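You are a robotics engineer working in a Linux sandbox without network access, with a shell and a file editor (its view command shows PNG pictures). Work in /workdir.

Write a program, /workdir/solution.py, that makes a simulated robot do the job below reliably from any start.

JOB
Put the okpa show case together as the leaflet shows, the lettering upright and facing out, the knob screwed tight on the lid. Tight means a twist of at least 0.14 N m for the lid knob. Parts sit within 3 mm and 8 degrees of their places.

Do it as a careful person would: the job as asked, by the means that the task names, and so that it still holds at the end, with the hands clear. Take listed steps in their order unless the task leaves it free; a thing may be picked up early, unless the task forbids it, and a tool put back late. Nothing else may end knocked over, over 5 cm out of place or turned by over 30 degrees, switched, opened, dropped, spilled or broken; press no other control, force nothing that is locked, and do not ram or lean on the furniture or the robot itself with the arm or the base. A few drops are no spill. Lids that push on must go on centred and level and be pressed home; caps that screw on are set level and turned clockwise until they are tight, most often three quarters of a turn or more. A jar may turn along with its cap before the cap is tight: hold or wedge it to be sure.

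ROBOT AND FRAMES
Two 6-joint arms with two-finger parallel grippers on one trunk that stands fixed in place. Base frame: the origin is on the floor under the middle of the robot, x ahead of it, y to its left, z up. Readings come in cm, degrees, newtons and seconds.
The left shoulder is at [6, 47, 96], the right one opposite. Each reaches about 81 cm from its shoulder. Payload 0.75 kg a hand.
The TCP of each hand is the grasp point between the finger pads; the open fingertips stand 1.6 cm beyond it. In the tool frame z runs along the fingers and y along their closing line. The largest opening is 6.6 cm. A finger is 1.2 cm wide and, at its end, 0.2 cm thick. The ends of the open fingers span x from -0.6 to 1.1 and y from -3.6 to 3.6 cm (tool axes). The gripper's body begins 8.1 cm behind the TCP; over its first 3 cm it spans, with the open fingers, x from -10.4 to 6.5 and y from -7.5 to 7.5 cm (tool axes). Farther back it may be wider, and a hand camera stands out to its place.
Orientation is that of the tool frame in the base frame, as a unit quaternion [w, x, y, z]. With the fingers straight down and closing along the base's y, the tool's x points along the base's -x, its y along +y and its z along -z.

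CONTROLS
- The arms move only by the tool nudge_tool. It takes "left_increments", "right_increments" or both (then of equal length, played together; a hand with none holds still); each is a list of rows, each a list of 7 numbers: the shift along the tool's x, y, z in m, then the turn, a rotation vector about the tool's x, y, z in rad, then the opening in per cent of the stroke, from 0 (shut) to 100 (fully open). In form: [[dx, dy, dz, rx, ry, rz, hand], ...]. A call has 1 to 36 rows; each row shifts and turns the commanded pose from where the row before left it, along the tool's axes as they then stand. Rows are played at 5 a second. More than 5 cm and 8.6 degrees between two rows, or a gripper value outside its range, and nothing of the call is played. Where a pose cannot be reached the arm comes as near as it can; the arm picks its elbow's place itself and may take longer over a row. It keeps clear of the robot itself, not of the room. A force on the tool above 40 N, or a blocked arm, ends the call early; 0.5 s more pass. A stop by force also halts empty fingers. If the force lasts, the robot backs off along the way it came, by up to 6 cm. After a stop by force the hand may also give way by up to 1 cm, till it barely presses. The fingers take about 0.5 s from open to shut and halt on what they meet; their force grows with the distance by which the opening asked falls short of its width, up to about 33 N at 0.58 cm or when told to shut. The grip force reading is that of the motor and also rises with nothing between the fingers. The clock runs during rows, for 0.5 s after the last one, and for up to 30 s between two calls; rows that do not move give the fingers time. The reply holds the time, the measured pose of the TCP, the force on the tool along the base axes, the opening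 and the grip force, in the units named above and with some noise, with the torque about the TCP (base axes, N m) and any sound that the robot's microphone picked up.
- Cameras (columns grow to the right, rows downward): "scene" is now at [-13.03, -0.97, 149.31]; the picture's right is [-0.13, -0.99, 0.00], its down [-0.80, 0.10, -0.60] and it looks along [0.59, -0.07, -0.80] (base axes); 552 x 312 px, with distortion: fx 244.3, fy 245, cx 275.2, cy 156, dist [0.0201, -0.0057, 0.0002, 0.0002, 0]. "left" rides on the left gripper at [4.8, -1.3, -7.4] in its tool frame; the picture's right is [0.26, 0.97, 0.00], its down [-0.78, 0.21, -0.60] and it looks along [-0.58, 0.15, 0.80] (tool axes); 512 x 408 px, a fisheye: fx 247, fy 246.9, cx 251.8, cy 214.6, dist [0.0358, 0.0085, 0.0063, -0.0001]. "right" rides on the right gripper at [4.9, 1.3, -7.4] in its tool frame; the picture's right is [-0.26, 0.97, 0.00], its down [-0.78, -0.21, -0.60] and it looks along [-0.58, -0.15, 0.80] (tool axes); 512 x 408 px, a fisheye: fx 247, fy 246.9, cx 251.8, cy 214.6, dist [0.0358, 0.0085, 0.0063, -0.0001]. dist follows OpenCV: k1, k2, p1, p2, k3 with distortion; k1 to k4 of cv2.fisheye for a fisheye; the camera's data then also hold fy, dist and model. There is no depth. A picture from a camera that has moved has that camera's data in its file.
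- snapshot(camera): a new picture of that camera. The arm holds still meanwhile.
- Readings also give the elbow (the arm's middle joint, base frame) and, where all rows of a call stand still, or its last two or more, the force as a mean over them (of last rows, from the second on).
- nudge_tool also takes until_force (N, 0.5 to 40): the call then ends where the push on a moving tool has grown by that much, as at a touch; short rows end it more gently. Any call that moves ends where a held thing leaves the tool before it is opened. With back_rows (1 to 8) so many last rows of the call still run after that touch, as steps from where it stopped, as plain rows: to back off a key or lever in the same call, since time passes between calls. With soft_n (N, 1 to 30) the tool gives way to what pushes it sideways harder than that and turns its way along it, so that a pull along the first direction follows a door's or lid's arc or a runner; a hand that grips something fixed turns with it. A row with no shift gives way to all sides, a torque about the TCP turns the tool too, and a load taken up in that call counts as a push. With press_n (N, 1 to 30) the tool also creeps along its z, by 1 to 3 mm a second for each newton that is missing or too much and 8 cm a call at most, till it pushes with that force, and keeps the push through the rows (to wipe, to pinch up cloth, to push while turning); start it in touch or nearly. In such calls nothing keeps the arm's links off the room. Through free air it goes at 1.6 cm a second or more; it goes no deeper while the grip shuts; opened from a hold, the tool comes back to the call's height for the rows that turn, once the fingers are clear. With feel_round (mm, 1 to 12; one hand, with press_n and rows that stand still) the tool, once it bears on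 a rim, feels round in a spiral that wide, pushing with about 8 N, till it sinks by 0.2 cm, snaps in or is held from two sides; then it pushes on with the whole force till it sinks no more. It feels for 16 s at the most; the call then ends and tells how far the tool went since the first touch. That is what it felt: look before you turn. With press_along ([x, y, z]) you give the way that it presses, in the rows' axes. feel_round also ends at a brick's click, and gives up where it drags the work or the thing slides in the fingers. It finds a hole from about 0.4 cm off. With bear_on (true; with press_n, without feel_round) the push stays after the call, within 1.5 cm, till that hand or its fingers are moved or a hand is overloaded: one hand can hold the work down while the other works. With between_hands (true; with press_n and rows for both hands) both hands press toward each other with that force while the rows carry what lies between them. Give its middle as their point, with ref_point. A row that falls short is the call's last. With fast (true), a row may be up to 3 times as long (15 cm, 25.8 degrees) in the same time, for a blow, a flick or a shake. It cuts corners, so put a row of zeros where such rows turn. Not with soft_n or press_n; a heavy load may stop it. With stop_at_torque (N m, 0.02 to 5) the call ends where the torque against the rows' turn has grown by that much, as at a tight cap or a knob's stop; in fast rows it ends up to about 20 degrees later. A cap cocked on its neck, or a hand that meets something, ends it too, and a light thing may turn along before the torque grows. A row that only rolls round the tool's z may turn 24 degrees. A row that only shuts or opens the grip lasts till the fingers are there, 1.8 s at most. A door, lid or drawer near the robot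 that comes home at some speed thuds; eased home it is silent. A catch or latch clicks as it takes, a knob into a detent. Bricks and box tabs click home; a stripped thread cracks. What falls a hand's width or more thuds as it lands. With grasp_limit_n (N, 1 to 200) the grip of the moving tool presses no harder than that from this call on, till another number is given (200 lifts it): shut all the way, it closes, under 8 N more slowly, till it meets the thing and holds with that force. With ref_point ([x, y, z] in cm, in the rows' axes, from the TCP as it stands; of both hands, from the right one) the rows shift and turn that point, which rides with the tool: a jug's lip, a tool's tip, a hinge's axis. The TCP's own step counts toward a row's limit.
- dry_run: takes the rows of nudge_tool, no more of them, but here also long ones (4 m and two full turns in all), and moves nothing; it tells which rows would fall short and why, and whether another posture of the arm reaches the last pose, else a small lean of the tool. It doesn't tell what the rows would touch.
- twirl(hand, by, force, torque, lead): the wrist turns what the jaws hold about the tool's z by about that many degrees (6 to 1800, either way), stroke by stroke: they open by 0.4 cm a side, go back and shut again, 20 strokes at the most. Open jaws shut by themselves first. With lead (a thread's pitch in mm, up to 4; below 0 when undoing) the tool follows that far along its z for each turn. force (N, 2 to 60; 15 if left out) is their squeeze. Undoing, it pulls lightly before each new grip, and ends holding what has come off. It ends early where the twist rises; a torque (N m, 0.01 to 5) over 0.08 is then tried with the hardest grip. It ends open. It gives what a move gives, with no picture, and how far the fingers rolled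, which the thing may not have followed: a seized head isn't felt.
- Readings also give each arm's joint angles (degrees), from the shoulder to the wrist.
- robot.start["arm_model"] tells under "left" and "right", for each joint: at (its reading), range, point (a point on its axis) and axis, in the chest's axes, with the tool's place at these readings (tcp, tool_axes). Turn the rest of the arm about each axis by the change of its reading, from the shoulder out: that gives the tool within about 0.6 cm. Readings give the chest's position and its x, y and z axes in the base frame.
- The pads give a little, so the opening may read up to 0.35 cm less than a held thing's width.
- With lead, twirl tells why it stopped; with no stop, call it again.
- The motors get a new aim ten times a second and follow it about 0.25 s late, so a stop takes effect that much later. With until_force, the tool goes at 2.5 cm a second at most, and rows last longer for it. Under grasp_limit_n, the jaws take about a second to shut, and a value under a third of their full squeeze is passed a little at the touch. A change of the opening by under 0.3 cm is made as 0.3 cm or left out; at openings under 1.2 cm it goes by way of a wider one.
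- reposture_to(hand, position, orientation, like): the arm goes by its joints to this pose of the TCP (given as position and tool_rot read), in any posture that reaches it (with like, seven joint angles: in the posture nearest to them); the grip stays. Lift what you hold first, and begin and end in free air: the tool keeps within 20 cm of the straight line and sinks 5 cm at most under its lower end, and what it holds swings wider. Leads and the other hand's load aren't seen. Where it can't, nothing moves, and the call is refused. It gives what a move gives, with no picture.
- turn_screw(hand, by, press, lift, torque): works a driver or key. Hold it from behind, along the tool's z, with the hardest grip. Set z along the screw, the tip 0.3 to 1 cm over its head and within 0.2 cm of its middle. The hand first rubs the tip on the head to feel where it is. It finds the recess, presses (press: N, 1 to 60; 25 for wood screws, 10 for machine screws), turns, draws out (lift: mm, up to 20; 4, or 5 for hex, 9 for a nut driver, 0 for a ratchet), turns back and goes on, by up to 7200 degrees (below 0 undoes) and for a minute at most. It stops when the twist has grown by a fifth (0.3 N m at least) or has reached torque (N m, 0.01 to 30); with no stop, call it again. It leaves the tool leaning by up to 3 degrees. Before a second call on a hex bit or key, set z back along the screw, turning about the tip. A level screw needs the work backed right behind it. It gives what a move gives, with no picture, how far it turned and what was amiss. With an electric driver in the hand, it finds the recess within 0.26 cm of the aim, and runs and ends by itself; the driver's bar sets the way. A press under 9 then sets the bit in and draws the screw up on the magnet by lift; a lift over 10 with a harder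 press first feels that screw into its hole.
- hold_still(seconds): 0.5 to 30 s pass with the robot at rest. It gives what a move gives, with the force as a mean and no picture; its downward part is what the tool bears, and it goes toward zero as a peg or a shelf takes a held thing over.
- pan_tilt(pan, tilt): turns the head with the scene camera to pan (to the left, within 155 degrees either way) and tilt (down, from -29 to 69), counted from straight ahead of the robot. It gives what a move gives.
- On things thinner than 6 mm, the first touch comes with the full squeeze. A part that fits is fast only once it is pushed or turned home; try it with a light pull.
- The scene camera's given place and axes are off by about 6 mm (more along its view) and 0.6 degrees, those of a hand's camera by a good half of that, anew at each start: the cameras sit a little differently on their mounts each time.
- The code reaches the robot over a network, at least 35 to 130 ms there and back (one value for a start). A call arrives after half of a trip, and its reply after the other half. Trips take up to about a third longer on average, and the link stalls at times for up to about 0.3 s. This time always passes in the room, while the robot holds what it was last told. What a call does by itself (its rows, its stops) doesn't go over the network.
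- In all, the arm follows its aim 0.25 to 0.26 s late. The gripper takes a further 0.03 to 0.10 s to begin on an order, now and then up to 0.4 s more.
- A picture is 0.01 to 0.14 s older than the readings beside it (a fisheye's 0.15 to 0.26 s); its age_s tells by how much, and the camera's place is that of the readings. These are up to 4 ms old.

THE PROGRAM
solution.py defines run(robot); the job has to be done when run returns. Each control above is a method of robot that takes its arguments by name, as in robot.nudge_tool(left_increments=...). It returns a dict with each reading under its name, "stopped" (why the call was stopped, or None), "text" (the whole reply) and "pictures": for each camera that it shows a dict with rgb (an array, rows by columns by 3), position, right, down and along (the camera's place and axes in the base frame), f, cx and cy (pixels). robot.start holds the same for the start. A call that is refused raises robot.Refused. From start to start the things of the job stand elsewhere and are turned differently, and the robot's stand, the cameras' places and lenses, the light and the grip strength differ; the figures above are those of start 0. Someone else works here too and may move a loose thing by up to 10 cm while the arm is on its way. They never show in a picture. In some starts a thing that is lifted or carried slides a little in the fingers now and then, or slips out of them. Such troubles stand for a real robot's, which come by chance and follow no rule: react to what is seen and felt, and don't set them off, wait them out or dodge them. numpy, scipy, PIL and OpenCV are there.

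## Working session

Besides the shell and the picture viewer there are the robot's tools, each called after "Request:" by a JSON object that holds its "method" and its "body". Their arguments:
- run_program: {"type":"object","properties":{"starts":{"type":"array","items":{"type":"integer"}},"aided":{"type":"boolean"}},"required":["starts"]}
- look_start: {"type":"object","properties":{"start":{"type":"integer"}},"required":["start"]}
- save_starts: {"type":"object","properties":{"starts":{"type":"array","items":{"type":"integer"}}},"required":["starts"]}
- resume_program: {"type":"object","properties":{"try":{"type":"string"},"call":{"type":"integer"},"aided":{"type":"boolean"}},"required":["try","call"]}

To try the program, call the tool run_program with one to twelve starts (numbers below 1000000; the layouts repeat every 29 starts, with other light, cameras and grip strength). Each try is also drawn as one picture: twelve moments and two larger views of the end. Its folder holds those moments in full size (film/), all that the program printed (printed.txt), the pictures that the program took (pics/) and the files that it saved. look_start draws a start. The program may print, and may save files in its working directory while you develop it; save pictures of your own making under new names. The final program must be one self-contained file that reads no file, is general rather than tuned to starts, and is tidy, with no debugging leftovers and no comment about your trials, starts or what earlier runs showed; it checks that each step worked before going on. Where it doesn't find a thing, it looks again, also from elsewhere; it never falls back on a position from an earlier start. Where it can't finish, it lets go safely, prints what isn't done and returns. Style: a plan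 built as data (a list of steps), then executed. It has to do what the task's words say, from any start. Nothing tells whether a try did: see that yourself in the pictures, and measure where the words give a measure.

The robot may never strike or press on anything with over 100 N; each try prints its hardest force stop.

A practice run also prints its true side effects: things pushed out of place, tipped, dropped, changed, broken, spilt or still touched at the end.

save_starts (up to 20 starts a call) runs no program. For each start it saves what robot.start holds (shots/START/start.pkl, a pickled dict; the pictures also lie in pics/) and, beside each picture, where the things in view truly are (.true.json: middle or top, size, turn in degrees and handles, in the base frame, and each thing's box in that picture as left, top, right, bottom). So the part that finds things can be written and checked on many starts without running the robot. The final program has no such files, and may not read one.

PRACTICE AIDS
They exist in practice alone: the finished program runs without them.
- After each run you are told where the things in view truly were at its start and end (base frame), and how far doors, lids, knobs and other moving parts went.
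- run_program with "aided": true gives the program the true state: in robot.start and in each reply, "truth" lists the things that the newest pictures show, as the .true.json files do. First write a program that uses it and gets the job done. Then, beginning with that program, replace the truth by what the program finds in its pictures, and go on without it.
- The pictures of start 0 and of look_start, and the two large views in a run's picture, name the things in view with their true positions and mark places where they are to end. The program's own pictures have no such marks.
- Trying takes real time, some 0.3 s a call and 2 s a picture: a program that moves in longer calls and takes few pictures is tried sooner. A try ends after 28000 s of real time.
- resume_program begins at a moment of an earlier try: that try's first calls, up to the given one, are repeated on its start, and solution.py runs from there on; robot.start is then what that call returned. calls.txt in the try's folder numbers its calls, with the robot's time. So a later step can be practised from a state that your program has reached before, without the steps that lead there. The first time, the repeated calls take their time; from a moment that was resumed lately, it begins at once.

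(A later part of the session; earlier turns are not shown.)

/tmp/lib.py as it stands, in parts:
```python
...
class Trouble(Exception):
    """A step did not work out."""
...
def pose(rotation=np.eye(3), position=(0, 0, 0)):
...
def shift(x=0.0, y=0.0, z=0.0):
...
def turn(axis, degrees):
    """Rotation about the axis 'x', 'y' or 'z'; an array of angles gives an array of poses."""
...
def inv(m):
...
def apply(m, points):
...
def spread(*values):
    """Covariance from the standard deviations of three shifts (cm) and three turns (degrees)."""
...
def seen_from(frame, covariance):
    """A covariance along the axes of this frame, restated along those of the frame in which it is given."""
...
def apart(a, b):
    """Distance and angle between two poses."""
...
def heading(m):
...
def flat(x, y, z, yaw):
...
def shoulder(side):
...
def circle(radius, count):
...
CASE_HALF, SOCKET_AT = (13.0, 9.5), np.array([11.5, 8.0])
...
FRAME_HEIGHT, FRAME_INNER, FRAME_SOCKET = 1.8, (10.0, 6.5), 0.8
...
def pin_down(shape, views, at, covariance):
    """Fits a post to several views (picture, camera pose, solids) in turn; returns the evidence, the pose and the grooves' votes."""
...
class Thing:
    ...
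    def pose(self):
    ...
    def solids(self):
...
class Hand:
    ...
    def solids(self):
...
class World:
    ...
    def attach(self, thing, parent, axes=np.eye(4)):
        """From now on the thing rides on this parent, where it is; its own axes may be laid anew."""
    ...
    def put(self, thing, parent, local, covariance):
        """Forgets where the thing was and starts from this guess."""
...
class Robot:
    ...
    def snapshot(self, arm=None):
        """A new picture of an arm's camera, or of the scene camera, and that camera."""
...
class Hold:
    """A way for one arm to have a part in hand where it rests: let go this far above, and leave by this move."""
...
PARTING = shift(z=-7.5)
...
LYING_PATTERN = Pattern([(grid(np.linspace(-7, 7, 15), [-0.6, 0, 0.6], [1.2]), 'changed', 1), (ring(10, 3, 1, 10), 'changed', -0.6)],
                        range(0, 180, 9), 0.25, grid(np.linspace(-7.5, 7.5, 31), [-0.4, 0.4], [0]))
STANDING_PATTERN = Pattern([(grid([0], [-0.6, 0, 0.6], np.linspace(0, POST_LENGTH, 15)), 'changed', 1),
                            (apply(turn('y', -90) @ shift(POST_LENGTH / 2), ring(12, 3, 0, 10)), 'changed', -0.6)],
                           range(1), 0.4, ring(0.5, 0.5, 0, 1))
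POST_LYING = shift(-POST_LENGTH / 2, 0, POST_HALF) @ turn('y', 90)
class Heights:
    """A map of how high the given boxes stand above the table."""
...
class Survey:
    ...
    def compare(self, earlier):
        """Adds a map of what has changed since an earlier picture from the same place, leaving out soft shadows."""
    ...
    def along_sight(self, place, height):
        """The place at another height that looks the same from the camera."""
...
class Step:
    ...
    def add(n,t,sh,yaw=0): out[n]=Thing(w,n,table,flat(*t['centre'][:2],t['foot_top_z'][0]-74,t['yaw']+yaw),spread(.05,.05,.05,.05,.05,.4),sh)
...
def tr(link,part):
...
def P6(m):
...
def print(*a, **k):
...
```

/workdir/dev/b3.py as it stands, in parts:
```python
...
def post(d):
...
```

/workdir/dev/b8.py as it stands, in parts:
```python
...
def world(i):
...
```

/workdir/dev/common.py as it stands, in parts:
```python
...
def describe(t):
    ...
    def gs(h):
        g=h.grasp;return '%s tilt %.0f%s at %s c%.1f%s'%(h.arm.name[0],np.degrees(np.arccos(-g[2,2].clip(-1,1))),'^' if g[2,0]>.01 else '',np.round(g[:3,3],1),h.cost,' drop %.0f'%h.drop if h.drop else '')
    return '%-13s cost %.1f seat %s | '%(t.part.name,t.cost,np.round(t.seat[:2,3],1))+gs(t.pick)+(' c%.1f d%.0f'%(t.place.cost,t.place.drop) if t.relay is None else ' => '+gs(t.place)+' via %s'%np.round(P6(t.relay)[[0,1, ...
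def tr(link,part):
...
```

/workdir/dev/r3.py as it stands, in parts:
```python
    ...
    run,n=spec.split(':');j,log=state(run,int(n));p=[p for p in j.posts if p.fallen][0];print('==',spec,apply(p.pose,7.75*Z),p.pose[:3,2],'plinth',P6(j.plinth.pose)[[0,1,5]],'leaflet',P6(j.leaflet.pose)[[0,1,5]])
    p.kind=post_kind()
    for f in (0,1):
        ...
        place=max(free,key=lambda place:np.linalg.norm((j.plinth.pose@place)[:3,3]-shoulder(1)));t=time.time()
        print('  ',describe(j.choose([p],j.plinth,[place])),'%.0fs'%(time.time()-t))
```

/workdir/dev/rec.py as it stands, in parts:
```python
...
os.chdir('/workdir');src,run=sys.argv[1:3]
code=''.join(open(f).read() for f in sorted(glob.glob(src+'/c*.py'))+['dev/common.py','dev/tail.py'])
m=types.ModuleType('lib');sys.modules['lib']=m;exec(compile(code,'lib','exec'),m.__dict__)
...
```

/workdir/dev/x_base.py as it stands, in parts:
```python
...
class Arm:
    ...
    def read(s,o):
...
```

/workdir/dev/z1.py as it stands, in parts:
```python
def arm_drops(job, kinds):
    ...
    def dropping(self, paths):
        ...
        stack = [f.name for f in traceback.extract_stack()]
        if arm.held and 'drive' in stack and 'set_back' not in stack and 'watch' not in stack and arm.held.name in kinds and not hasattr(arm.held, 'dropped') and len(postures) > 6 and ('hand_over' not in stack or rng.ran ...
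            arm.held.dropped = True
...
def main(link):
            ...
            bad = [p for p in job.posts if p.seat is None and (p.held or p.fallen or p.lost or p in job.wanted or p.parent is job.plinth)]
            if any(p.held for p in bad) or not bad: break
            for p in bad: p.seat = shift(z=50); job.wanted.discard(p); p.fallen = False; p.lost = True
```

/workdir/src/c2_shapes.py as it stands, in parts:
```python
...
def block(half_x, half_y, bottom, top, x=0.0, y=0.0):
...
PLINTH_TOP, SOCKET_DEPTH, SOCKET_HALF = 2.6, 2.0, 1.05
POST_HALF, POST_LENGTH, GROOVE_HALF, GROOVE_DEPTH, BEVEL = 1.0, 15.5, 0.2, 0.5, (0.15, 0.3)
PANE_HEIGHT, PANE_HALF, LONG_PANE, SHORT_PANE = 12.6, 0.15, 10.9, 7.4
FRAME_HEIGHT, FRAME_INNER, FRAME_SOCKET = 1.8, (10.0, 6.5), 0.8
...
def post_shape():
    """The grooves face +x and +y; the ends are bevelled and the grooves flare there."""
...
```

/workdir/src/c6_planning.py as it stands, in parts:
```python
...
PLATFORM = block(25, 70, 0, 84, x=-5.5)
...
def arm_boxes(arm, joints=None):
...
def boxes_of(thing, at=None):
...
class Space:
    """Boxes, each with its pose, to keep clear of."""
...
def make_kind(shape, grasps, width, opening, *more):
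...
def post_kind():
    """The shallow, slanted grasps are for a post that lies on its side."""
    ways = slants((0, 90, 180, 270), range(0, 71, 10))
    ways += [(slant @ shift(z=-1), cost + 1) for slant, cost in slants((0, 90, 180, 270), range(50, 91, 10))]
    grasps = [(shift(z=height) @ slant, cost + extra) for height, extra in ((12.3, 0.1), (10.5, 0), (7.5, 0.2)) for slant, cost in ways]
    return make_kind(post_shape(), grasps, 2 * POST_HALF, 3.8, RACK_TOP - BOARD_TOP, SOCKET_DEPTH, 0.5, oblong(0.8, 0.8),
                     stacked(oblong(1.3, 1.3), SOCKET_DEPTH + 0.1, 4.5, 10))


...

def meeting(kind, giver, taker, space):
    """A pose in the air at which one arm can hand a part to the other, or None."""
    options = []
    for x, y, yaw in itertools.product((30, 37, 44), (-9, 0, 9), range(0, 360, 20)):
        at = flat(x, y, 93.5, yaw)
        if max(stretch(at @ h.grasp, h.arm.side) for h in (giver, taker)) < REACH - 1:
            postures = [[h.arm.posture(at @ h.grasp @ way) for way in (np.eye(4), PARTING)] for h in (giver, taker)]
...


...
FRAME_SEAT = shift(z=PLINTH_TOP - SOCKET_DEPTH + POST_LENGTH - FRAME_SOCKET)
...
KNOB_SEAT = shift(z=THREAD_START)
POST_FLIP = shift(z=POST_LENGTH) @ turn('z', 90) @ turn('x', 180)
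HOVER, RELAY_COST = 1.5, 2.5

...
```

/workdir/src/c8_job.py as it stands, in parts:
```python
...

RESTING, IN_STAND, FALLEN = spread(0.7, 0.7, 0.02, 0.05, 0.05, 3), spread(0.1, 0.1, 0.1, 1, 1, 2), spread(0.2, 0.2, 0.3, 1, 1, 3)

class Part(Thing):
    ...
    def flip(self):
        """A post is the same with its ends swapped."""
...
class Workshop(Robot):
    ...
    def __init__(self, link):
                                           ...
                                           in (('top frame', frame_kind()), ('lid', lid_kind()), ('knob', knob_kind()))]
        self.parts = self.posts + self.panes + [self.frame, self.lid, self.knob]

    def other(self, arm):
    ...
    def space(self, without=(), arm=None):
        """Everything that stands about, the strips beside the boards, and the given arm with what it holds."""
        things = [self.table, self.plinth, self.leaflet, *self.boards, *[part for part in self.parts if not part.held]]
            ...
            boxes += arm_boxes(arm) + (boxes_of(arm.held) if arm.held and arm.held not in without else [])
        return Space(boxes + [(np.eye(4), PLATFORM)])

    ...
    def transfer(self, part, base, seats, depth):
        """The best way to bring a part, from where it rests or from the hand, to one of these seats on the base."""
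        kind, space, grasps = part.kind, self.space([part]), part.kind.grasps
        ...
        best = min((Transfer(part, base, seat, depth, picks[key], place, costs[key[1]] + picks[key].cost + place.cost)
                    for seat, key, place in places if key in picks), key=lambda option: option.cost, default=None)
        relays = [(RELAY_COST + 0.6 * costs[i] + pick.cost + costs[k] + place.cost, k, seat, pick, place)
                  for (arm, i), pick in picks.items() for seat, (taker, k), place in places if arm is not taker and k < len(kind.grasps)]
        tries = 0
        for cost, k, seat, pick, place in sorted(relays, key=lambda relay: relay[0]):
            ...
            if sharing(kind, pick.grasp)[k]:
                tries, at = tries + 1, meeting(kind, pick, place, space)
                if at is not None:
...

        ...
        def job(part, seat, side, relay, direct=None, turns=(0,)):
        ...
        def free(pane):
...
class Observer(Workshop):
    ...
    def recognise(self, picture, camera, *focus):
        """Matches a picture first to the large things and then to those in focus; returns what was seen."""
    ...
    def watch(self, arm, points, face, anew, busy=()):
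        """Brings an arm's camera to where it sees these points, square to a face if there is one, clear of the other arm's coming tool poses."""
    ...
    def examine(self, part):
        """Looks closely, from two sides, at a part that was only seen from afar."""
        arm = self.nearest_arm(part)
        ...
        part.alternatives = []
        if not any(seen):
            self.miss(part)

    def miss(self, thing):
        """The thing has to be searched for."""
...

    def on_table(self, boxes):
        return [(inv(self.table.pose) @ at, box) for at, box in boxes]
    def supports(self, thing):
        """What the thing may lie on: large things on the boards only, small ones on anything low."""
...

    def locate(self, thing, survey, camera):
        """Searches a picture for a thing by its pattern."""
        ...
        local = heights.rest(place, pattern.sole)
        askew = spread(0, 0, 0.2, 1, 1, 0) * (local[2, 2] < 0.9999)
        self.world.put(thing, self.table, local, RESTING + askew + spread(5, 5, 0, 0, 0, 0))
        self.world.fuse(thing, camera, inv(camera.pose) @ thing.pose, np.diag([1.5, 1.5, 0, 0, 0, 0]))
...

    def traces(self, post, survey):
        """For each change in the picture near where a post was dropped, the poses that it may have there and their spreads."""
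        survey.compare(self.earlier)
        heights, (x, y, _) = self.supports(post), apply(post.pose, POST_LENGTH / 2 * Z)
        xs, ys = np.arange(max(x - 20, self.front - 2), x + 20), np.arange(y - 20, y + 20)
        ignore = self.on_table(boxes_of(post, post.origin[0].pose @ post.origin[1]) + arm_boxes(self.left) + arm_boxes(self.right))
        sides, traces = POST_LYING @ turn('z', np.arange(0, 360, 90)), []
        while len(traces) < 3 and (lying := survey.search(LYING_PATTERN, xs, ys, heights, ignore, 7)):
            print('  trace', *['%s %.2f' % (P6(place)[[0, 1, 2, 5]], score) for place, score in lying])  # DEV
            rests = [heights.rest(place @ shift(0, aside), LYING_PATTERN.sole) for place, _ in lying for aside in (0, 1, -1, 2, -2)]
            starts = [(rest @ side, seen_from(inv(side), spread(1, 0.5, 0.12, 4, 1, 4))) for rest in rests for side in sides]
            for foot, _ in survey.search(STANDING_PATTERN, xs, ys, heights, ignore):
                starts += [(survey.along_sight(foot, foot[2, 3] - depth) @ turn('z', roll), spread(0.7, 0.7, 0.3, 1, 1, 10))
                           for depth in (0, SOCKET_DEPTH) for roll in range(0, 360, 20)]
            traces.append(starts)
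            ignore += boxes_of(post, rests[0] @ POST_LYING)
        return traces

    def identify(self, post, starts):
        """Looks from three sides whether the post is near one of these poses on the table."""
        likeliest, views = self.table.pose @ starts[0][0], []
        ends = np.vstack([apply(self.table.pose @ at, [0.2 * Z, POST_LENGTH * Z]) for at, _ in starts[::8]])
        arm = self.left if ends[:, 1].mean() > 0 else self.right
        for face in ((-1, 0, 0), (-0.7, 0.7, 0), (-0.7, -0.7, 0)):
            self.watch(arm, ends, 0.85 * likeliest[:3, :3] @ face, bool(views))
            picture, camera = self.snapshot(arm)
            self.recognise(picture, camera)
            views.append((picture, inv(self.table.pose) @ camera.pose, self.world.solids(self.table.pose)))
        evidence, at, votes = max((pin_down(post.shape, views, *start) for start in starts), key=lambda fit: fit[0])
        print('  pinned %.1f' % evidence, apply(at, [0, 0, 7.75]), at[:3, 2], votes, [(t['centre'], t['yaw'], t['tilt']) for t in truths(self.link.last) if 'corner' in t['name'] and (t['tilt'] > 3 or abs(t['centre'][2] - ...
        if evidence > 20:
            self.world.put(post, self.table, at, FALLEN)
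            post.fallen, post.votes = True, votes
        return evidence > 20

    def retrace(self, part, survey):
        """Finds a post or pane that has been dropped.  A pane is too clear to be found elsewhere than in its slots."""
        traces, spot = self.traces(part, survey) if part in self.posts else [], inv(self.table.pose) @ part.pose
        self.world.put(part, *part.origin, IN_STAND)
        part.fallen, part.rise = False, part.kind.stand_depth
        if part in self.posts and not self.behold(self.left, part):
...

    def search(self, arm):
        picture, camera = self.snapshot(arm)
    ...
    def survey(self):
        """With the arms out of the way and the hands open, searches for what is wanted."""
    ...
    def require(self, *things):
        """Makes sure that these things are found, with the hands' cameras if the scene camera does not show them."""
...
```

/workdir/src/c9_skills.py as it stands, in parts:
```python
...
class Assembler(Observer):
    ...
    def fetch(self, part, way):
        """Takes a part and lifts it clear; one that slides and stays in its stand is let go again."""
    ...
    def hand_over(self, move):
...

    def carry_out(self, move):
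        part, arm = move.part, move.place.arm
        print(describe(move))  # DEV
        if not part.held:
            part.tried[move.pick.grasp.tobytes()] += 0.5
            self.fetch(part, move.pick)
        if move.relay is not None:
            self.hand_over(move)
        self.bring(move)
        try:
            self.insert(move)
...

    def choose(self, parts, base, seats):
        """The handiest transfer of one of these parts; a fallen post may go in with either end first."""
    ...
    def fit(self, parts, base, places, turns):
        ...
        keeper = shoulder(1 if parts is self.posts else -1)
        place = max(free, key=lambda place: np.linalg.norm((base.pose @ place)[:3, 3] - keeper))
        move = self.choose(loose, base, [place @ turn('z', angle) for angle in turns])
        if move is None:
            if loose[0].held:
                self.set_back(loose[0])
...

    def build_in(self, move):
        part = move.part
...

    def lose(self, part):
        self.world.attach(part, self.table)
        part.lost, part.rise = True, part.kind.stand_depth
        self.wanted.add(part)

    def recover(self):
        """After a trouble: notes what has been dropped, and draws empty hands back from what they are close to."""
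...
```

```bash
cd /workdir && python3 - <<'P'
def sub(f,a,b,n=1):
    s=open(f).read();assert s.count(a)>=1,(f,a);assert n==0 or s.count(a)==n,(f,a,s.count(a));open(f,'w').write(s.replace(a,b))
f='src/c6_planning.py'
sub(f,'''    """The shallow, slanted grasps are for a post that lies on its side."""''','''    """The shallow, slanted grasps, from either end, are for a post that lies on its side."""''')
sub(f,'''for slant, cost in ways]
    return make_kind(post_shape()''','''for slant, cost in ways]
    grasps += [(POST_FLIP @ grasp, cost + 1) for grasp, cost in grasps if grasp[2, 2] > -0.8 and grasp[2, 3] > 9]
    return make_kind(post_shape()''')
sub(f,'''POST_FLIP = shift(z=POST_LENGTH) @ turn('z', 90) @ turn('x', 180)
''','')
sub('src/c2_shapes.py','''PANE_HEIGHT, PANE_HALF,''','''POST_FLIP = shift(z=POST_LENGTH) @ turn('z', 90) @ turn('x', 180)
PANE_HEIGHT, PANE_HALF,''')
sub(f,'''def meeting(kind, giver, taker, space):
    """A pose in the air at which one arm can hand a part to the other, or None."""
    options = []
    for x, y, yaw in itertools.product((30, 37, 44), (-9, 0, 9), range(0, 360, 20)):
        at = flat(x, y, 93.5, yaw)
''','''def meeting(kind, giver, taker, space, may_lean):
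    """A pose in the air at which one arm can hand a part to the other, or None; leaning, it has both hands pointing down alike."""
    options, (way, middle) = [], (giver.grasp + taker.grasp)[:3, 2:].T / 2
    leaning = shift(z=9) @ pose(Rotation.align_vectors([-Z], [way])[0].as_matrix()) @ shift(*-middle)
    for x, y, yaw in itertools.product((30, 37, 44), (-9, 0, 9), range(0, 360, 20)):
        at = flat(x, y, 93.5, yaw) @ (leaning if may_lean else np.eye(4))
''')
f='src/c8_job.py'
sub(f,'meeting(kind, pick, place, space)','meeting(kind, pick, place, space, part.fallen)')
sub(f,'''        self.parts = self.posts + self.panes + [self.frame, self.lid, self.knob]
''','''        self.parts, self.suspects = self.posts + self.panes + [self.frame, self.lid, self.knob], []
''')
sub(f,'''        """Everything that stands about, the strips''','''        """Everything that stands or may stand about, the strips''')
sub(f,'''        return Space(boxes + [(np.eye(4), PLATFORM)])''','''        return Space(boxes + self.suspects + [(np.eye(4), PLATFORM)])''')
s=open(f).read()
a=s.index('    def traces(self');b=s.index('    def search(self')
s=s[:a]+'''    def traces(self, post, survey):
        """Near where a post was dropped, its stand and each change in the picture give poses that it may have, with their spreads."""
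        survey.compare(self.earlier)
        heights, (x, y, _) = self.supports(post), apply(post.pose, POST_LENGTH / 2 * Z)
        xs, ys = np.arange(max(x - 20, self.front - 2), x + 20), np.arange(y - 20, y + 20)
        stand = inv(self.table.pose) @ post.origin[0].pose @ post.origin[1]
        ignore = boxes_of(post, stand) + self.on_table(arm_boxes(self.left) + arm_boxes(self.right))
        if np.hypot(*stand[:2, 3] - (x, y)) < 5:
            yield [(stand @ turn('z', roll), spread(0.1, 0.1, 0.1, 3, 3, 2)) for roll in range(0, 360, 90)]
        for _ in range(3):
            lying = survey.search(LYING_PATTERN, xs, ys, heights, ignore, 7)
            print('  trace', *['%s %.2f' % (P6(place)[[0, 1, 2, 5]], score) for place, score in lying])  # DEV
            if not lying:
                return
            rests = [heights.rest(place @ shift(0, aside), LYING_PATTERN.sole) for place, _ in lying for aside in (0, 1, -1, 2, -2)]
            starts = [(rest @ side, seen_from(inv(side), spread(1, 0.5, 0.12, 4, 1, 4)))
                      for rest in rests for side in POST_LYING @ turn('z', np.arange(0, 360, 90))]
            for foot, _ in survey.search(STANDING_PATTERN, xs, ys, heights, ignore):
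                starts += [(survey.along_sight(foot, height) @ turn('z', roll), spread(0.7, 0.7, 0.2, 1, 1, 10))
                           for height in (0, 0.75, PLINTH_TOP) for roll in range(0, 360, 20)]
            yield starts
            ignore += boxes_of(post, rests[0] @ POST_LYING)

    def identify(self, post, starts):
        """Looks from three sides whether the post is near one of these poses on the table."""
        places, views = [self.table.pose @ at for at, _ in starts], []
        ends = np.vstack([apply(place, [2 * Z, POST_LENGTH * Z]) for place in places[::8]])
        arm = self.left if ends[:, 1].mean() > 0 else self.right
        self.suspects = [(place, block(1.5, 1.5, 0, POST_LENGTH)) for place in places[::9] if place[2, 2] > 0.9]
        for face in ((-1, 0, 0), (-0.7, 0.7, 0), (-0.7, -0.7, 0)):
            self.watch(arm, ends, 0.85 * places[0][:3, :3] @ face, bool(views))
            picture, camera = self.snapshot(arm)
            self.recognise(picture, camera)
            views.append((picture, inv(self.table.pose) @ camera.pose, self.world.solids(self.table.pose)))
        evidence, at, votes = max((pin_down(post.shape, views, *start) for start in starts), key=lambda fit: fit[0])
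        print('  pinned %.1f' % evidence, apply(at, [0, 0, 7.75]), at[:3, 2], votes, [(t['centre'], t['yaw'], t['tilt']) for t in tr(self.link, post)])  # DEV
        if evidence > 28:
            self.world.put(post, self.table, at, FALLEN)
            post.fallen, post.votes, self.suspects = True, votes, []
        return evidence > 28

    def retrace(self, part, survey):
        """Finds a post or pane that has been dropped.  A pane is too clear to be found elsewhere than in its slots."""
        self.lose(part)
        if part in self.panes:
            self.world.put(part, *part.origin, IN_STAND)
        elif not any(self.identify(part, starts) for starts in list(self.traces(part, survey))):
            raise Trouble('the post that was dropped is not to be found')
        self.wanted.discard(part)

'''+s[b:]
open(f,'w').write(s)
sub(f,'''    def on_table(self, boxes):''','''    def lose(self, part):
        self.world.attach(part, self.table)
        part.lost, part.rise = True, part.kind.stand_depth
        self.wanted.add(part)

    def on_table(self, boxes):''')
f='src/c9_skills.py'
sub(f,'''    def lose(self, part):
        self.world.attach(part, self.table)
        part.lost, part.rise = True, part.kind.stand_depth
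        self.wanted.add(part)

''','')
sub(f,'''        place = max(free, key=lambda place: np.linalg.norm((base.pose @ place)[:3, 3] - keeper))
        move = self.choose(loose, base, [place @ turn('z', angle) for angle in turns])
        if move is None:
''','''        free.sort(key=lambda place: -np.linalg.norm((base.pose @ place)[:3, 3] - keeper))
        move = next(filter(None, (self.choose(loose, base, [place @ turn('z', angle) for angle in turns]) for place in free)), None)
        if move is None:
''')
P
sed -i 's/    p.kind=post_kind()/    p.kind=post_kind();j.suspects=[]/' dev/r3.py
export OMP_NUM_THREADS=1; python3 dev/r3.py 023_start3:89 023_start3:271 023_start9:54 023_start9:100 023_start9:155 023_start11:215 023_start20:108 | sed 's/np.float64//g' | grep -v free | cut -c1-330
```

```text
== 023_start3:89 [48.14 -7.31 77.65] [ 0.82  0.57 -0.02] plinth [36.74 -7.56 -1.02] leaflet [ 66.82 -15.42   0.  ]
   NONE 1s
== 023_start3:271 [61.53 -4.05 75.  ] [-0.4   0.92  0.  ] plinth [36.8  -7.49 -0.92] leaflet [ 66.85 -15.35   0.  ]
   NONE 1s
== 023_start9:54 [55.    9.91 74.9 ] [-0.    1.    0.01] plinth [37.95  6.69  9.84] leaflet [63.21 21.06 -2.1 ]
   post          cost 6.5 seat [11.5 -8. ] | l tilt 120 at [ 0.  -0.9  4.5] c0.5 => r tilt 30 at [ 0.   0.  10.5] c0.2 via [ 44.  14. 180.] 2s
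== 023_start9:100 [50.83 -6.1  76.77] [0.04 0.99 0.13] plinth [37.89  6.67  9.74] leaflet [63.16 20.99 -2.1 ]
   NONE 1s
== 023_start9:155 [57.09 -1.76 76.37] [-0.49  0.86  0.17] plinth [37.85  6.68  9.72] leaflet [63.12 20.99 -2.1 ]
   post          cost 5.0 seat [11.5 -8. ] | l tilt 140^ at [ 0.  -0.   3.2] c0.6 => r tilt 30 at [ 0.   0.  10.5] c0.2 via [ 44.  15. 180.] 1s
== 023_start11:215 [62.73 34.7  77.46] [-0.95  0.02  0.32] plinth [ 39.41   5.84 -88.58] leaflet [67.72  5.85  0.  ]
   NONE 1s
== 023_start20:108 [55.65 41.68 77.66] [-0.87  0.49 -0.  ] plinth [41.93  5.5   5.62] leaflet [69.66  8.86 -5.9 ]
   NONE 1s
```

```bash
cd /workdir && python3 - <<'P'
def sub(f,a,b,n=1):
    s=open(f).read();assert s.count(a)>=1,(f,a);assert n==0 or s.count(a)==n,(f,a,s.count(a));open(f,'w').write(s.replace(a,b))
f='src/c8_job.py'
sub(f,'''        """The best way to bring a part, from where it rests or from the hand, to one of these seats on the base."""''',
'''        """The best way to bring a part, from where it rests or from the hand, to one of these seats; with no base, into the other hand."""''')
sub(f,'''                    for seat, key, place in places if key in picks), key=lambda option: option.cost, default=None)
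''','''                    for seat, key, place in places if key in picks), key=lambda option: option.cost, default=None)
        if base is None:
            places = [(None, (arm, k), Hold(arm, grasp, 0.0, PARTING)) for arm in self.arms for k, (grasp, _) in enumerate(grasps)]
''')
f='src/c9_skills.py'
sub(f,'''    def carry_out(self, move):
        part, arm = move.part, move.place.arm
        print(describe(move))  # DEV
        if not part.held:
            part.tried[move.pick.grasp.tobytes()] += 0.5
            self.fetch(part, move.pick)
        if move.relay is not None:
            self.hand_over(move)
        self.bring(move)
''','''    def take_up(self, move):
        print(describe(move))  # DEV
        if not move.part.held:
            move.part.tried[move.pick.grasp.tobytes()] += 0.5
            self.fetch(move.part, move.pick)
        if move.relay is not None:
            self.hand_over(move)

    def carry_out(self, move):
        part, arm = move.part, move.place.arm
        self.take_up(move)
        self.bring(move)
''')
s=open(f).read()
a=s.index('    def choose(self');b=s.index('    def build_in(self')
s=s[:a]+'''    def choose(self, parts, base, places, turns):
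        """The handiest transfer of one of these parts to the first place that has one; a fallen post may go in with either end."""
        for place, _ in itertools.product(places, range(1 + parts[0].fallen)):
            if parts[0].fallen:
                parts[0].flip()
            moves = [self.transfer(part, base, [place @ turn('z', angle) for angle in turns], part.kind.seat_depth) for part in parts]
            if any(moves):
                return min(filter(None, moves), key=lambda move: move.cost)
        return None

    def fit(self, parts, base, places, turns):
        """Builds one of these parts into the free place that is farthest from where they are kept."""
        loose = [part for part in parts if part.seat is None]
        if base in self.wanted or not any(part.held for part in loose):
            self.survey()
        self.require(base, *loose)
        loose = [part for part in loose if part.held or part.fallen or part.parent is base][:1] or loose
        for part in [part for part in loose if part.alternatives]:
            self.examine(part)
        free = [place for place in places if all(part.seat is None or part.parent is not base or apart(place, part.seat)[0] > 1 for part in self.parts)]
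        free.sort(key=lambda place: -np.linalg.norm((base.pose @ place)[:3, 3] - shoulder(1 if parts is self.posts else -1)))
        move = self.choose(loose, base, free, turns)
        if move is None and loose[0].fallen and (detour := self.transfer(loose[0], None, [], 0)):
            self.take_up(detour)
            move = self.choose(loose, base, free, turns)
        if move is None:
            if loose[0].held:
                self.set_back(loose[0])
            raise Trouble(f'no way to bring the {loose[0].name} to its place')
        self.carry_out(move)
        self.build_in(move)

'''+s[b:]
open(f,'w').write(s)
sub('dev/common.py','np.round(t.seat[:2,3],1))','None if t.seat is None else np.round(t.seat[:2,3],1))')
P
python3 - <<'P'
s=open('/workdir/dev/r3.py').read()
s=s[:s.index("        print('  ',describe(j.choose")]+"""        m=j.choose([p],j.plinth,[place],(0,));print('  ',describe(m),'%.0fs'%(time.time()-t))
        if m is None:
            d=j.transfer(p,None,[],0);print('  detour',describe(d))
            if d:
                p.parent=d.place.arm;p.local=inv(d.place.grasp);d.place.arm.held=p
                print('  then',describe(j.choose([p],j.plinth,[place],(0,))),'%.0fs'%(time.time()-t))
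"""
open('/workdir/dev/r3.py','w').write(s)
P
export OMP_NUM_THREADS=1; python3 dev/r3.py 023_start3:89 023_start9:54 023_start9:155 023_start11:215 023_start20:108 | sed 's/np.float64//g' | grep -v free | cut -c1-330
```

```text
== 023_start3:89 [48.14 -7.31 77.65] [ 0.82  0.57 -0.02] plinth [36.74 -7.56 -1.02] leaflet [ 66.82 -15.42   0.  ]
   NONE 1s
  detour post          cost 6.0 seat None | r tilt 120^ at [-0.9 -0.   4.5] c1.0 => l tilt 0 at [ 0.   0.  10.5] c0.0 via [ 45. -15. 100.]
  then post          cost 2.5 seat [11.5 -8. ] | l tilt 180 at [ 0. -0.  5.] c0.0 => r tilt 0 at [ 0.   0.  10.5] c0.0 via [ 45.  -1. -11.] 2s
== 023_start9:54 [55.    9.91 74.9 ] [-0.    1.    0.01] plinth [37.95  6.69  9.84] leaflet [63.21 21.06 -2.1 ]
   post          cost 6.5 seat [11.5 -8. ] | l tilt 120 at [ 0.  -0.9  4.5] c0.5 => r tilt 30 at [ 0.   0.  10.5] c0.2 via [ 44.  14. 180.] 1s
== 023_start9:155 [57.09 -1.76 76.37] [-0.49  0.86  0.17] plinth [37.85  6.68  9.72] leaflet [63.12 20.99 -2.1 ]
   post          cost 5.0 seat [11.5 -8. ] | l tilt 140^ at [ 0.  -0.   3.2] c0.6 => r tilt 30 at [ 0.   0.  10.5] c0.2 via [ 44.  15. 180.] 1s
== 023_start11:215 [62.73 34.7  77.46] [-0.95  0.02  0.32] plinth [ 39.41   5.84 -88.58] leaflet [67.72  5.85  0.  ]
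   NONE 1s
  detour post          cost 5.5 seat None | l tilt 60^ at [-0.9  0.   8. ] c0.6 => r tilt 10 at [ 0.   0.  12.3] c0.0 via [  45.    4. -100.]
  then post          cost 2.5 seat [-11.5   8. ] | r tilt 170^ at [-0.  -0.   3.2] c0.0 => l tilt 0 at [ 0.   0.  10.5] c0.0 via [ 44. -16. 180.] 2s
== 023_start20:108 [55.65 41.68 77.66] [-0.87  0.49 -0.  ] plinth [41.93  5.5   5.62] leaflet [69.66  8.86 -5.9 ]
   NONE 1s
  detour post          cost 6.1 seat None | l tilt 60 at [0.  0.9 8. ] c0.9 => r tilt 30 at [ 0.   0.  12.3] c0.0 via [43. -7. 20.]
  then post          cost 2.6 seat [11.5  8. ] | r tilt 150^ at [ 0.  -0.   3.2] c0.0 => l tilt 10 at [ 0.   0.  10.5] c0.0 via [45.  2. 41.] 2s
```

```bash
cd /workdir && python3 - <<'P'
def sub(f,a,b,n=1):
    s=open(f).read();assert s.count(a)>=1,(f,a);assert n==0 or s.count(a)==n,(f,a,s.count(a));open(f,'w').write(s.replace(a,b))
sub('src/c6_planning.py','align_vectors([-Z], [way])','align_vectors([-Z], [way + 0.01 * X])')
f='src/c9_skills.py'
s=open(f).read()
a=s.index('    def choose(self');b=s.index('    def fit(self')
s=s[:a]+'''    def choose(self, parts, base, places, turns):
        """The handiest transfer of one of these parts to the first place that has one; a fallen post may go in with either end."""
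        def handiest(place):
            moves = [self.transfer(part, base, [place @ turn('z', angle) for angle in turns], part.kind.seat_depth) for part in parts]
            return min(filter(None, moves), key=lambda move: move.cost, default=None)

        for place in places:
            move = handiest(place)
            if parts[0].fallen:
                parts[0].flip()
                other = handiest(place)
                if other is not None and (move is None or other.cost < move.cost):
                    return other
                parts[0].flip()
            if move is not None:
                return move
        return None

'''+s[b:]
open(f,'w').write(s)
f='src/c8_job.py'
s=open(f).read()
a=s.index('    def lose(self');b=s.index('    def locate(self')
s=s[:a]+'''    def lose(self, part):
        """Notes a part as dropped; the frame, the lid and the knob are first looked for straight below."""
        self.world.attach(part, self.table)
        part.rise = part.kind.stand_depth
        if part in self.patterns:
            below = self.supports(part).rest(flat(*part.local[:2, 3], 0, heading(part.local)), self.patterns[part].sole)
            self.world.put(part, self.table, below, RESTING + 2 * ASKEW)
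            part.alternatives = [below @ flat(x, y, 0, 0) for x, y in circle(1.5, 6)]
        else:
            part.lost = True
            self.wanted.add(part)

    def on_table(self, boxes):
        return [(inv(self.table.pose) @ at, box) for at, box in boxes]

    def supports(self, thing):
        """What the thing may lie on: a large part on the boards or on top of the case, a small one on anything flat."""
        if thing is self.knob or thing in self.posts:
            boxes = [box for other in (*self.boards, self.plinth, self.frame, self.lid) if other.present for box in boxes_of(other)]
        else:
            boxes = [boxes_of(board)[0] for board in self.boards if board.present and thing in self.parts]
        if thing in self.parts and all(post.seat is not None for post in self.posts):
            boxes.append((self.plinth.pose @ FRAME_SEAT, block(*CASE_HALF, 0, FRAME_SOCKET if thing is self.frame else FRAME_HEIGHT)))
        return Heights(self.on_table(boxes))

'''+s[b:]
open(f,'w').write(s)
sub(f,'''        askew = spread(0, 0, 0.2, 1, 1, 0) * (local[2, 2] < 0.9999)
        self.world.put(thing, self.table, local, RESTING + askew + spread(5, 5, 0, 0, 0, 0))''','''        self.world.put(thing, self.table, local, RESTING + ASKEW * (local[2, 2] < 0.9999) + spread(5, 5, 0, 0, 0, 0))''')
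sub(f,'''RESTING, IN_STAND, FALLEN = spread(0.7, 0.7, 0.02, 0.05, 0.05, 3), spread(0.1, 0.1, 0.1, 1, 1, 2), spread(0.2, 0.2, 0.3, 1, 1, 3)''',
'''RESTING, ASKEW = spread(0.7, 0.7, 0.02, 0.05, 0.05, 3), spread(0, 0, 0.2, 1, 1, 0)
IN_STAND, FALLEN = spread(0.1, 0.1, 0.1, 1, 1, 2), spread(0.2, 0.2, 0.3, 1, 1, 3)''')
sub(f,'''        if not any(seen):
            self.miss(part)
''','''        if not any(seen):
            part.lost = True
            self.miss(part)
''')
sub(f,'a part that was only seen from afar','a part whose place is only roughly known')
P
sed -i "s/and ('hand_over' not in stack or rng.random() < .5):/and ('hand_over' not in stack or rng.random() < .5) and (arm.held.name != 'post' or sum(p.seat is not None for p in job.posts) in WHICH):/" dev/z1.py
cat > /tmp/k.py <<'P'
KINDS, STEPS, WHICH = ('post', 'top frame', 'lid', 'knob'), 12, (0, 2)
P
python3 - <<'P'
s=open('/workdir/dev/z1.py').read()
s=s.replace("            if any(p.held for p in bad) or not bad: break\n            for p in bad: p.seat = shift(z=50); job.wanted.discard(p); p.fallen = False; p.lost = True\n","            break\n")
open('/workdir/dev/z1.py','w').write(s)
P
./build.sh dev/z1.py /tmp/k.py; export OMP_NUM_THREADS=1; python3 dev/r3.py 023_start3:89 023_start9:54 | sed 's/np.float64//g' | grep -v free | cut -c1-330
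```

```text
== 023_start3:89 [48.14 -7.31 77.65] [ 0.82  0.57 -0.02] plinth [36.74 -7.56 -1.02] leaflet [ 66.82 -15.42   0.  ]
   NONE 1s
  detour post          cost 6.0 seat None | r tilt 120^ at [-0.9 -0.   4.5] c1.0 => l tilt 0 at [ 0.   0.  10.5] c0.0 via [ 45. -15. 100.]
  then post          cost 2.5 seat [11.5 -8. ] | l tilt 180 at [ 0. -0.  5.] c0.0 => r tilt 0 at [ 0.   0.  10.5] c0.0 via [  45.   -1. -100.] 2s
== 023_start9:54 [55.    9.91 74.9 ] [-0.    1.    0.01] plinth [37.95  6.69  9.84] leaflet [63.21 21.06 -2.1 ]
   post          cost 6.5 seat [11.5 -8. ] | l tilt 120 at [ 0.  -0.9  4.5] c0.5 => r tilt 30 at [ 0.   0.  10.5] c0.2 via [ 44.  14. 179.] 2s/workdir/dev/r3.py:22: UserWarning: Gimbal lock detected. Setting third angle to zero since it is not possible to uniquely determine all angles.
  print('  then',describe(j.choose([p],j.plinth,[place],(0,))),'%.0fs'%(time.time()-t))
```

Request:
{"method": "run_program", "body": {"starts": [2,6,10,13,18,24], "aided": true}}

```text
start 2: the program ran to its end; ended at 567 s after 289 calls; force stops 0; side effects: none; picture: runs/024_start2/film.png
truly, at the start (base frame, cm): show case plinth middle [37.9, 4.2, 75.3], turned 85.0 degrees; corner post middle [56.8, 45.1, 82.6], turned 91.0 degrees; corner post middle [56.9, 39.1, 82.6], turned -89.0 degrees; corner post middle [57.1, 33.1, 82.6], turned -179.0 degrees; corner post middle [57.2, 27.1, 82.6], turned 1.0 degrees; top frame middle [39.0, 34.1, 75.8], turned -89.0 degrees; lettered pane middle [46.1, -25.5, 81.2], turned -90.0 degrees; short pane middle [49.8, -25.5, 81.2], turned -90.0 degrees; short pane middle [53.5, -25.5, 81.2], turned -90.0 degrees; long plain pane middle [57.2, -25.5, 81.2], turned -90.0 degrees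; show case lid middle [34.7, -25.5, 76.8], turned -90.0 degrees; lid knob middle [52.9, 31.9, 76.1], turned -90.0 degrees; pane board middle [42.5, -25.5, 75.5], turned -90.0 degrees; yellow t-shirt middle [60.0, 64.4, 77.5], its own corners (two of the hem, then the upper outer ends) [[59.5, 56.4, 74.2], [57.7, 63.9, 74.1], [69.8, 66.1, 74.1], [52.7, 58.4, 74.3]], the middle of its top edge [65.2, 73.6, 74.2], 17% lying open
truly, at the end (base frame, cm): show case plinth middle [33.7, 3.6, 75.3], turned 90.0 degrees; corner post middle [41.6, -7.9, 82.3], turned 89.0 degrees; corner post middle [25.7, 15.2, 82.3], turned -91.0 degrees; corner post middle [41.7, 15.1, 82.3], turned -180.0 degrees; corner post middle [25.6, -7.8, 82.3], turned 0.0 degrees; top frame middle [40.5, 19.3, 77.0], turned -89.0 degrees; lettered pane middle [46.1, -25.5, 81.2], turned -90.0 degrees; short pane middle [49.8, -25.5, 81.2], turned -90.0 degrees; short pane middle [53.5, -25.5, 81.2], turned -90.0 degrees; long plain pane middle [57.2, -25.5, 81.2], turned -90.0 degrees; show case lid middle [34.7, -25.5, 76.8], turned -90.0 degrees; lid knob middle [52.9, 31.9, 76.1], turned -90.0 degrees; post board middle [44.5, 34.3, 75.3], turned -89.0 degrees; show case leaflet middle [72.6, 3.4, 87.3], turned -90.0 degrees; pane board middle [42.5, -25.5, 75.5], turned -90.0 degrees; yellow t-shirt middle [60.0, 64.4, 77.5], its own corners (two of the hem, then the upper outer ends) [[59.5, 56.4, 74.2], [57.7, 63.9, 74.1], [69.8, 66.1, 74.1], [52.7, 58.4, 74.3]], the middle of its top edge [65.2, 73.6, 74.2], 17% lying open
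44 stand post 1 in the pl - dropped for practice
130 stand post 3 in the pl - dropped for practice
271 set the top frame on t - dropped for practice
278 set the top frame on t - the top frame is not where it was
283 set the top frame on t - the top frame is not where it was
288 set the top frame on t - the top frame is not where it was
FAILED set the top frame on the posts

start 6: the program ran to its end; ended at 347 s after 168 calls; force stops 0; side effects: none; picture: runs/024_start6/film.png
truly, at the start (base frame, cm): show case plinth middle [55.2, -4.4, 75.3], turned -91.0 degrees; corner post middle [61.8, 39.2, 82.6], turned 91.0 degrees; corner post middle [61.9, 33.2, 82.6], turned -89.0 degrees; corner post middle [62.0, 27.2, 82.6], turned -179.0 degrees; corner post middle [62.1, 21.2, 82.6], turned 1.0 degrees; top frame middle [44.0, 28.4, 75.8], turned -89.0 degrees; lettered pane middle [51.1, -35.5, 81.2], turned -90.0 degrees; short pane middle [54.8, -35.5, 81.2], turned -90.0 degrees; short pane middle [58.5, -35.5, 81.2], turned -90.0 degrees; long plain pane middle [62.2, -35.5, 81.2], turned -90.0 degrees; show case lid middle [39.3, -42.5, 76.8], turned -102.0 degrees; lid knob middle [44.0, 27.9, 76.1], turned 91.0 degrees; pane board middle [47.5, -35.5, 75.5], turned -90.0 degrees; post board middle [49.5, 28.5, 75.3], turned -89.0 degrees
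truly, at the end (base frame, cm): show case plinth middle [38.0, -7.0, 75.3], turned -92.0 degrees; corner post middle [29.5, -18.2, 82.3], turned -2.0 degrees; corner post middle [61.9, 33.2, 82.6], turned -89.0 degrees; corner post middle [65.3, 10.5, 75.0], turned -116.0 degrees; corner post middle [45.5, -18.9, 82.3], turned 178.0 degrees; top frame middle [44.0, 28.4, 75.8], turned -89.0 degrees; lettered pane middle [51.1, -35.5, 81.2], turned -90.0 degrees; short pane middle [54.8, -35.5, 81.2], turned -90.0 degrees; short pane middle [58.5, -35.5, 81.2], turned -90.0 degrees; long plain pane middle [62.2, -35.5, 81.2], turned -90.0 degrees; show case lid middle [39.3, -42.5, 76.8], turned -102.0 degrees; lid knob middle [44.0, 27.9, 76.1], turned 91.0 degrees; pane board middle [47.5, -35.5, 75.5], turned -90.0 degrees; post board middle [49.5, 28.5, 75.3], turned -89.0 degrees
59 stand post 1 in the pl - dropped for practice
153 stand post 3 in the pl - dropped for practice
162 stand post 3 in the pl - no way to bring the post to its place
165 stand post 3 in the pl - no way to bring the post to its place
167 stand post 3 in the pl - no way to bring the post to its place
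FAILED stand post 3 in the plinth

start 10: the program ran to its end; ended at 146 s after 58 calls; force stops 0; side effects: none; picture: runs/024_start10/film.png
truly, at the start (base frame, cm): show case plinth middle [42.5, 1.2, 75.3], turned -169.0 degrees; corner post middle [55.9, 43.5, 82.6], turned 92.0 degrees; corner post middle [56.1, 37.5, 82.6], turned -88.0 degrees; corner post middle [56.3, 31.5, 82.6], turned -178.0 degrees; corner post middle [56.5, 25.5, 82.6], turned 2.0 degrees; top frame middle [38.3, 32.4, 75.8], turned -88.0 degrees; lettered pane middle [47.0, -29.1, 81.2], turned -83.0 degrees; short pane middle [50.6, -28.7, 81.2], turned -83.0 degrees; short pane middle [54.3, -28.3, 81.2], turned -83.0 degrees; long plain pane middle [58.0, -27.8, 81.2], turned -83.0 degrees; show case lid middle [35.7, -30.5, 76.8], turned -83.0 degrees; lid knob middle [51.1, 40.1, 76.1], turned -96.0 degrees; pane board middle [43.4, -29.5, 75.5], turned -83.0 degrees
truly, at the end (base frame, cm): show case plinth middle [37.4, -4.4, 75.3], turned -174.0 degrees; corner post middle [55.9, 43.5, 82.6], turned 92.0 degrees; corner post middle [56.1, 37.5, 82.6], turned -88.0 degrees; corner post middle [58.1, 21.1, 75.9], turned -90.0 degrees; corner post middle [57.5, 25.6, 82.7], turned 2.0 degrees; top frame middle [38.3, 32.4, 75.8], turned -88.0 degrees; lettered pane middle [47.0, -29.1, 81.2], turned -83.0 degrees; short pane middle [50.6, -28.7, 81.2], turned -83.0 degrees; short pane middle [54.3, -28.3, 81.2], turned -83.0 degrees; long plain pane middle [58.0, -27.8, 81.2], turned -83.0 degrees; show case lid middle [35.7, -30.5, 76.8], turned -83.0 degrees; lid knob middle [51.1, 40.1, 76.1], turned -96.0 degrees; post board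 middle [43.8, 32.6, 75.3], turned -88.0 degrees; pane board middle [43.4, -29.5, 75.5], turned -83.0 degrees
43 stand post 1 in the pl - dropped for practice
52 stand post 1 in the pl - no way to bring the post to its place
55 stand post 1 in the pl - no way to bring the post to its place
57 stand post 1 in the pl - no way to bring the post to its place
FAILED stand post 1 in the plinth

start 13: the program ran to its end; ended at 582 s after 291 calls; force stops 0; side effects: none; picture: runs/024_start13/film.png
truly, at the start (base frame, cm): show case plinth middle [47.4, 4.2, 75.3], turned 81.0 degrees; corner post middle [54.3, 46.0, 82.6], turned 90.0 degrees; corner post middle [54.4, 40.0, 82.6], turned -90.0 degrees; corner post middle [54.4, 34.0, 82.6], turned -180.0 degrees; corner post middle [54.4, 28.0, 82.6], turned 0.0 degrees; top frame middle [36.4, 35.4, 75.8], turned -90.0 degrees; lettered pane middle [46.7, -30.8, 81.2], turned -96.0 degrees; short pane middle [50.4, -31.2, 81.2], turned -96.0 degrees; short pane middle [54.1, -31.6, 81.2], turned -96.0 degrees; long plain pane middle [57.7, -31.9, 81.2], turned -96.0 degrees; show case lid middle [35.3, -29.7, 76.8], turned -96.0 degrees; lid knob middle [36.4, 34.9, 76.1], turned 90.0 degrees; pane board middle [43.1, -30.5, 75.5], turned -96.0 degrees
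truly, at the end (base frame, cm): show case plinth middle [33.6, 4.5, 75.3], turned 90.0 degrees; corner post middle [41.7, -7.0, 82.3], turned -180.0 degrees; corner post middle [25.5, 15.9, 82.3], turned -90.0 degrees; corner post middle [41.5, 16.1, 82.3], turned -180.0 degrees; corner post middle [25.7, -7.1, 82.3], turned 0.0 degrees; top frame middle [44.5, 15.6, 76.9], turned 104.0 degrees; lettered pane middle [46.7, -30.8, 81.2], turned -96.0 degrees; short pane middle [50.4, -31.2, 81.2], turned -96.0 degrees; short pane middle [54.1, -31.6, 81.2], turned -96.0 degrees; long plain pane middle [57.7, -31.9, 81.2], turned -96.0 degrees; show case lid middle [35.3, -29.7, 76.8], turned -96.0 degrees; lid knob middle [36.4, 34.9, 76.1], turned 90.0 degrees; post board middle [41.9, 35.4, 75.3], turned -90.0 degrees; show case leaflet middle [77.2, 11.0, 87.3], turned -88.0 degrees; pane board middle [43.1, -30.5, 75.5], turned -96.0 degrees; yellow t-shirt middle [60.0, 64.4, 77.5], its own corners (two of the hem, then the upper outer ends) [[59.5, 56.3, 74.2], [57.7, 63.9, 74.1], [69.8, 66.0, 74.1], [52.7, 58.3, 74.3]], the middle of its top edge [65.3, 73.6, 74.2], 17% lying open
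42 stand post 1 in the pl - dropped for practice
166 stand post 3 in the pl - dropped for practice
188 stand post 3 in the pl - the post has shifted in the fingers
273 set the top frame on t - dropped for practice
280 set the top frame on t - the top frame is not where it was
285 set the top frame on t - the top frame is not where it was
290 set the top frame on t - the top frame is not where it was
FAILED set the top frame on the posts

start 18: the program ran to its end; ended at 342 s after 144 calls; force stops 0; side effects: none; picture: runs/024_start18/film.png
truly, at the start (base frame, cm): show case plinth middle [49.2, -6.7, 75.3], turned -177.0 degrees; corner post middle [60.5, 32.4, 82.6], turned 89.0 degrees; corner post middle [60.4, 26.4, 82.6], turned -91.0 degrees; corner post middle [60.4, 20.4, 82.6], turned 179.0 degrees; corner post middle [60.3, 14.4, 82.6], turned -1.0 degrees; top frame middle [42.4, 22.1, 75.8], turned -91.0 degrees; lettered pane middle [51.3, -38.8, 81.2], turned -100.0 degrees; short pane middle [54.9, -39.4, 81.2], turned -100.0 degrees; short pane middle [58.6, -40.1, 81.2], turned -100.0 degrees; long plain pane middle [62.2, -40.7, 81.2], turned -100.0 degrees; show case lid middle [38.9, -37.9, 76.8], turned 77.0 degrees; lid knob middle [55.0, 11.7, 76.1], turned 82.0 degrees; yellow t-shirt middle [65.0, 49.4, 77.5], its own corners (two of the hem, then the upper outer ends) [[64.5, 41.3, 74.2], [62.7, 48.9, 74.1], [74.8, 51.0, 74.1], [57.7, 43.3, 74.3]], the middle of its top edge [70.3, 58.6, 74.2], 17% lying open
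truly, at the end (base frame, cm): show case plinth middle [42.2, -8.3, 75.3], turned 179.0 degrees; corner post middle [30.6, -16.1, 82.3], turned -1.0 degrees; corner post middle [61.4, 4.5, 75.6], turned -133.0 degrees; corner post middle [53.6, -16.4, 82.3], turned 89.0 degrees; corner post middle [60.3, 14.4, 82.6], turned -1.0 degrees; top frame middle [42.4, 22.1, 75.8], turned -91.0 degrees; lettered pane middle [51.3, -38.8, 81.2], turned -100.0 degrees; short pane middle [54.9, -39.4, 81.2], turned -100.0 degrees; short pane middle [58.6, -40.1, 81.2], turned -100.0 degrees; long plain pane middle [62.2, -40.7, 81.2], turned -100.0 degrees; show case lid middle [38.9, -37.9, 76.8], turned 77.0 degrees; lid knob middle [55.0, 11.7, 76.1], turned 82.0 degrees; pane board middle [47.8, -38.2, 75.5], turned -100.0 degrees; post board middle [47.9, 22.0, 75.3], turned -91.0 degrees
43 stand post 1 in the pl - dropped for practice
129 stand post 3 in the pl - dropped for practice
138 stand post 3 in the pl - no way to bring the post to its place
141 stand post 3 in the pl - no way to bring the post to its place
143 stand post 3 in the pl - no way to bring the post to its place
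FAILED stand post 3 in the plinth

start 24: the program ran to its end; ended at 281 s after 86 calls; force stops 0; side effects: none; picture: runs/024_start24/film.png
truly, at the start (base frame, cm): show case plinth middle [43.7, 1.7, 75.3], turned -176.0 degrees; corner post middle [55.0, 43.1, 82.6], turned 95.0 degrees; corner post middle [55.5, 37.1, 82.6], turned -85.0 degrees; corner post middle [55.9, 31.1, 82.6], turned -175.0 degrees; corner post middle [56.4, 25.2, 82.6], turned 5.0 degrees; top frame middle [37.9, 31.2, 75.8], turned -85.0 degrees; lettered pane middle [46.2, -29.5, 81.2], turned -97.0 degrees; short pane middle [49.8, -29.9, 81.2], turned -97.0 degrees; short pane middle [53.5, -30.4, 81.2], turned -97.0 degrees; long plain pane middle [57.2, -30.8, 81.2], turned -97.0 degrees; show case lid middle [34.8, -28.1, 76.8], turned -97.0 degrees; lid knob middle [52.2, 24.7, 76.1], turned -2.0 degrees; pane board middle [42.6, -29.0, 75.5], turned -97.0 degrees; post board middle [43.4, 31.7, 75.3], turned -85.0 degrees
truly, at the end (base frame, cm): show case plinth middle [37.3, 4.4, 75.3], turned -179.0 degrees; corner post middle [58.0, 9.5, 75.6], turned 91.0 degrees; corner post middle [55.5, 37.1, 82.6], turned -86.0 degrees; corner post middle [55.9, 31.1, 82.6], turned -176.0 degrees; corner post middle [56.4, 25.2, 82.6], turned 4.0 degrees; top frame middle [37.9, 31.2, 75.8], turned -86.0 degrees; lettered pane middle [46.2, -29.5, 81.2], turned -97.0 degrees; short pane middle [49.8, -29.9, 81.2], turned -97.0 degrees; short pane middle [53.5, -30.4, 81.2], turned -97.0 degrees; long plain pane middle [57.2, -30.8, 81.2], turned -97.0 degrees; show case lid middle [34.8, -28.1, 76.8], turned -97.0 degrees; lid knob middle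 [52.2, 24.7, 76.1], turned -2.0 degrees; show case leaflet middle [75.7, 0.1, 87.3], turned -86.0 degrees; pane board middle [42.6, -29.0, 75.5], turned -97.0 degrees; post board middle [43.4, 31.7, 75.3], turned -86.0 degrees
39 stand post 1 in the pl - the post has shifted in the fingers
43 stand post 1 in the pl - dropped for practice
64 stand post 1 in the pl - the post that was dropped is not to be found
85 stand post 1 in the pl - the post that was dropped is not to be found
FAILED stand post 1 in the plinth
```

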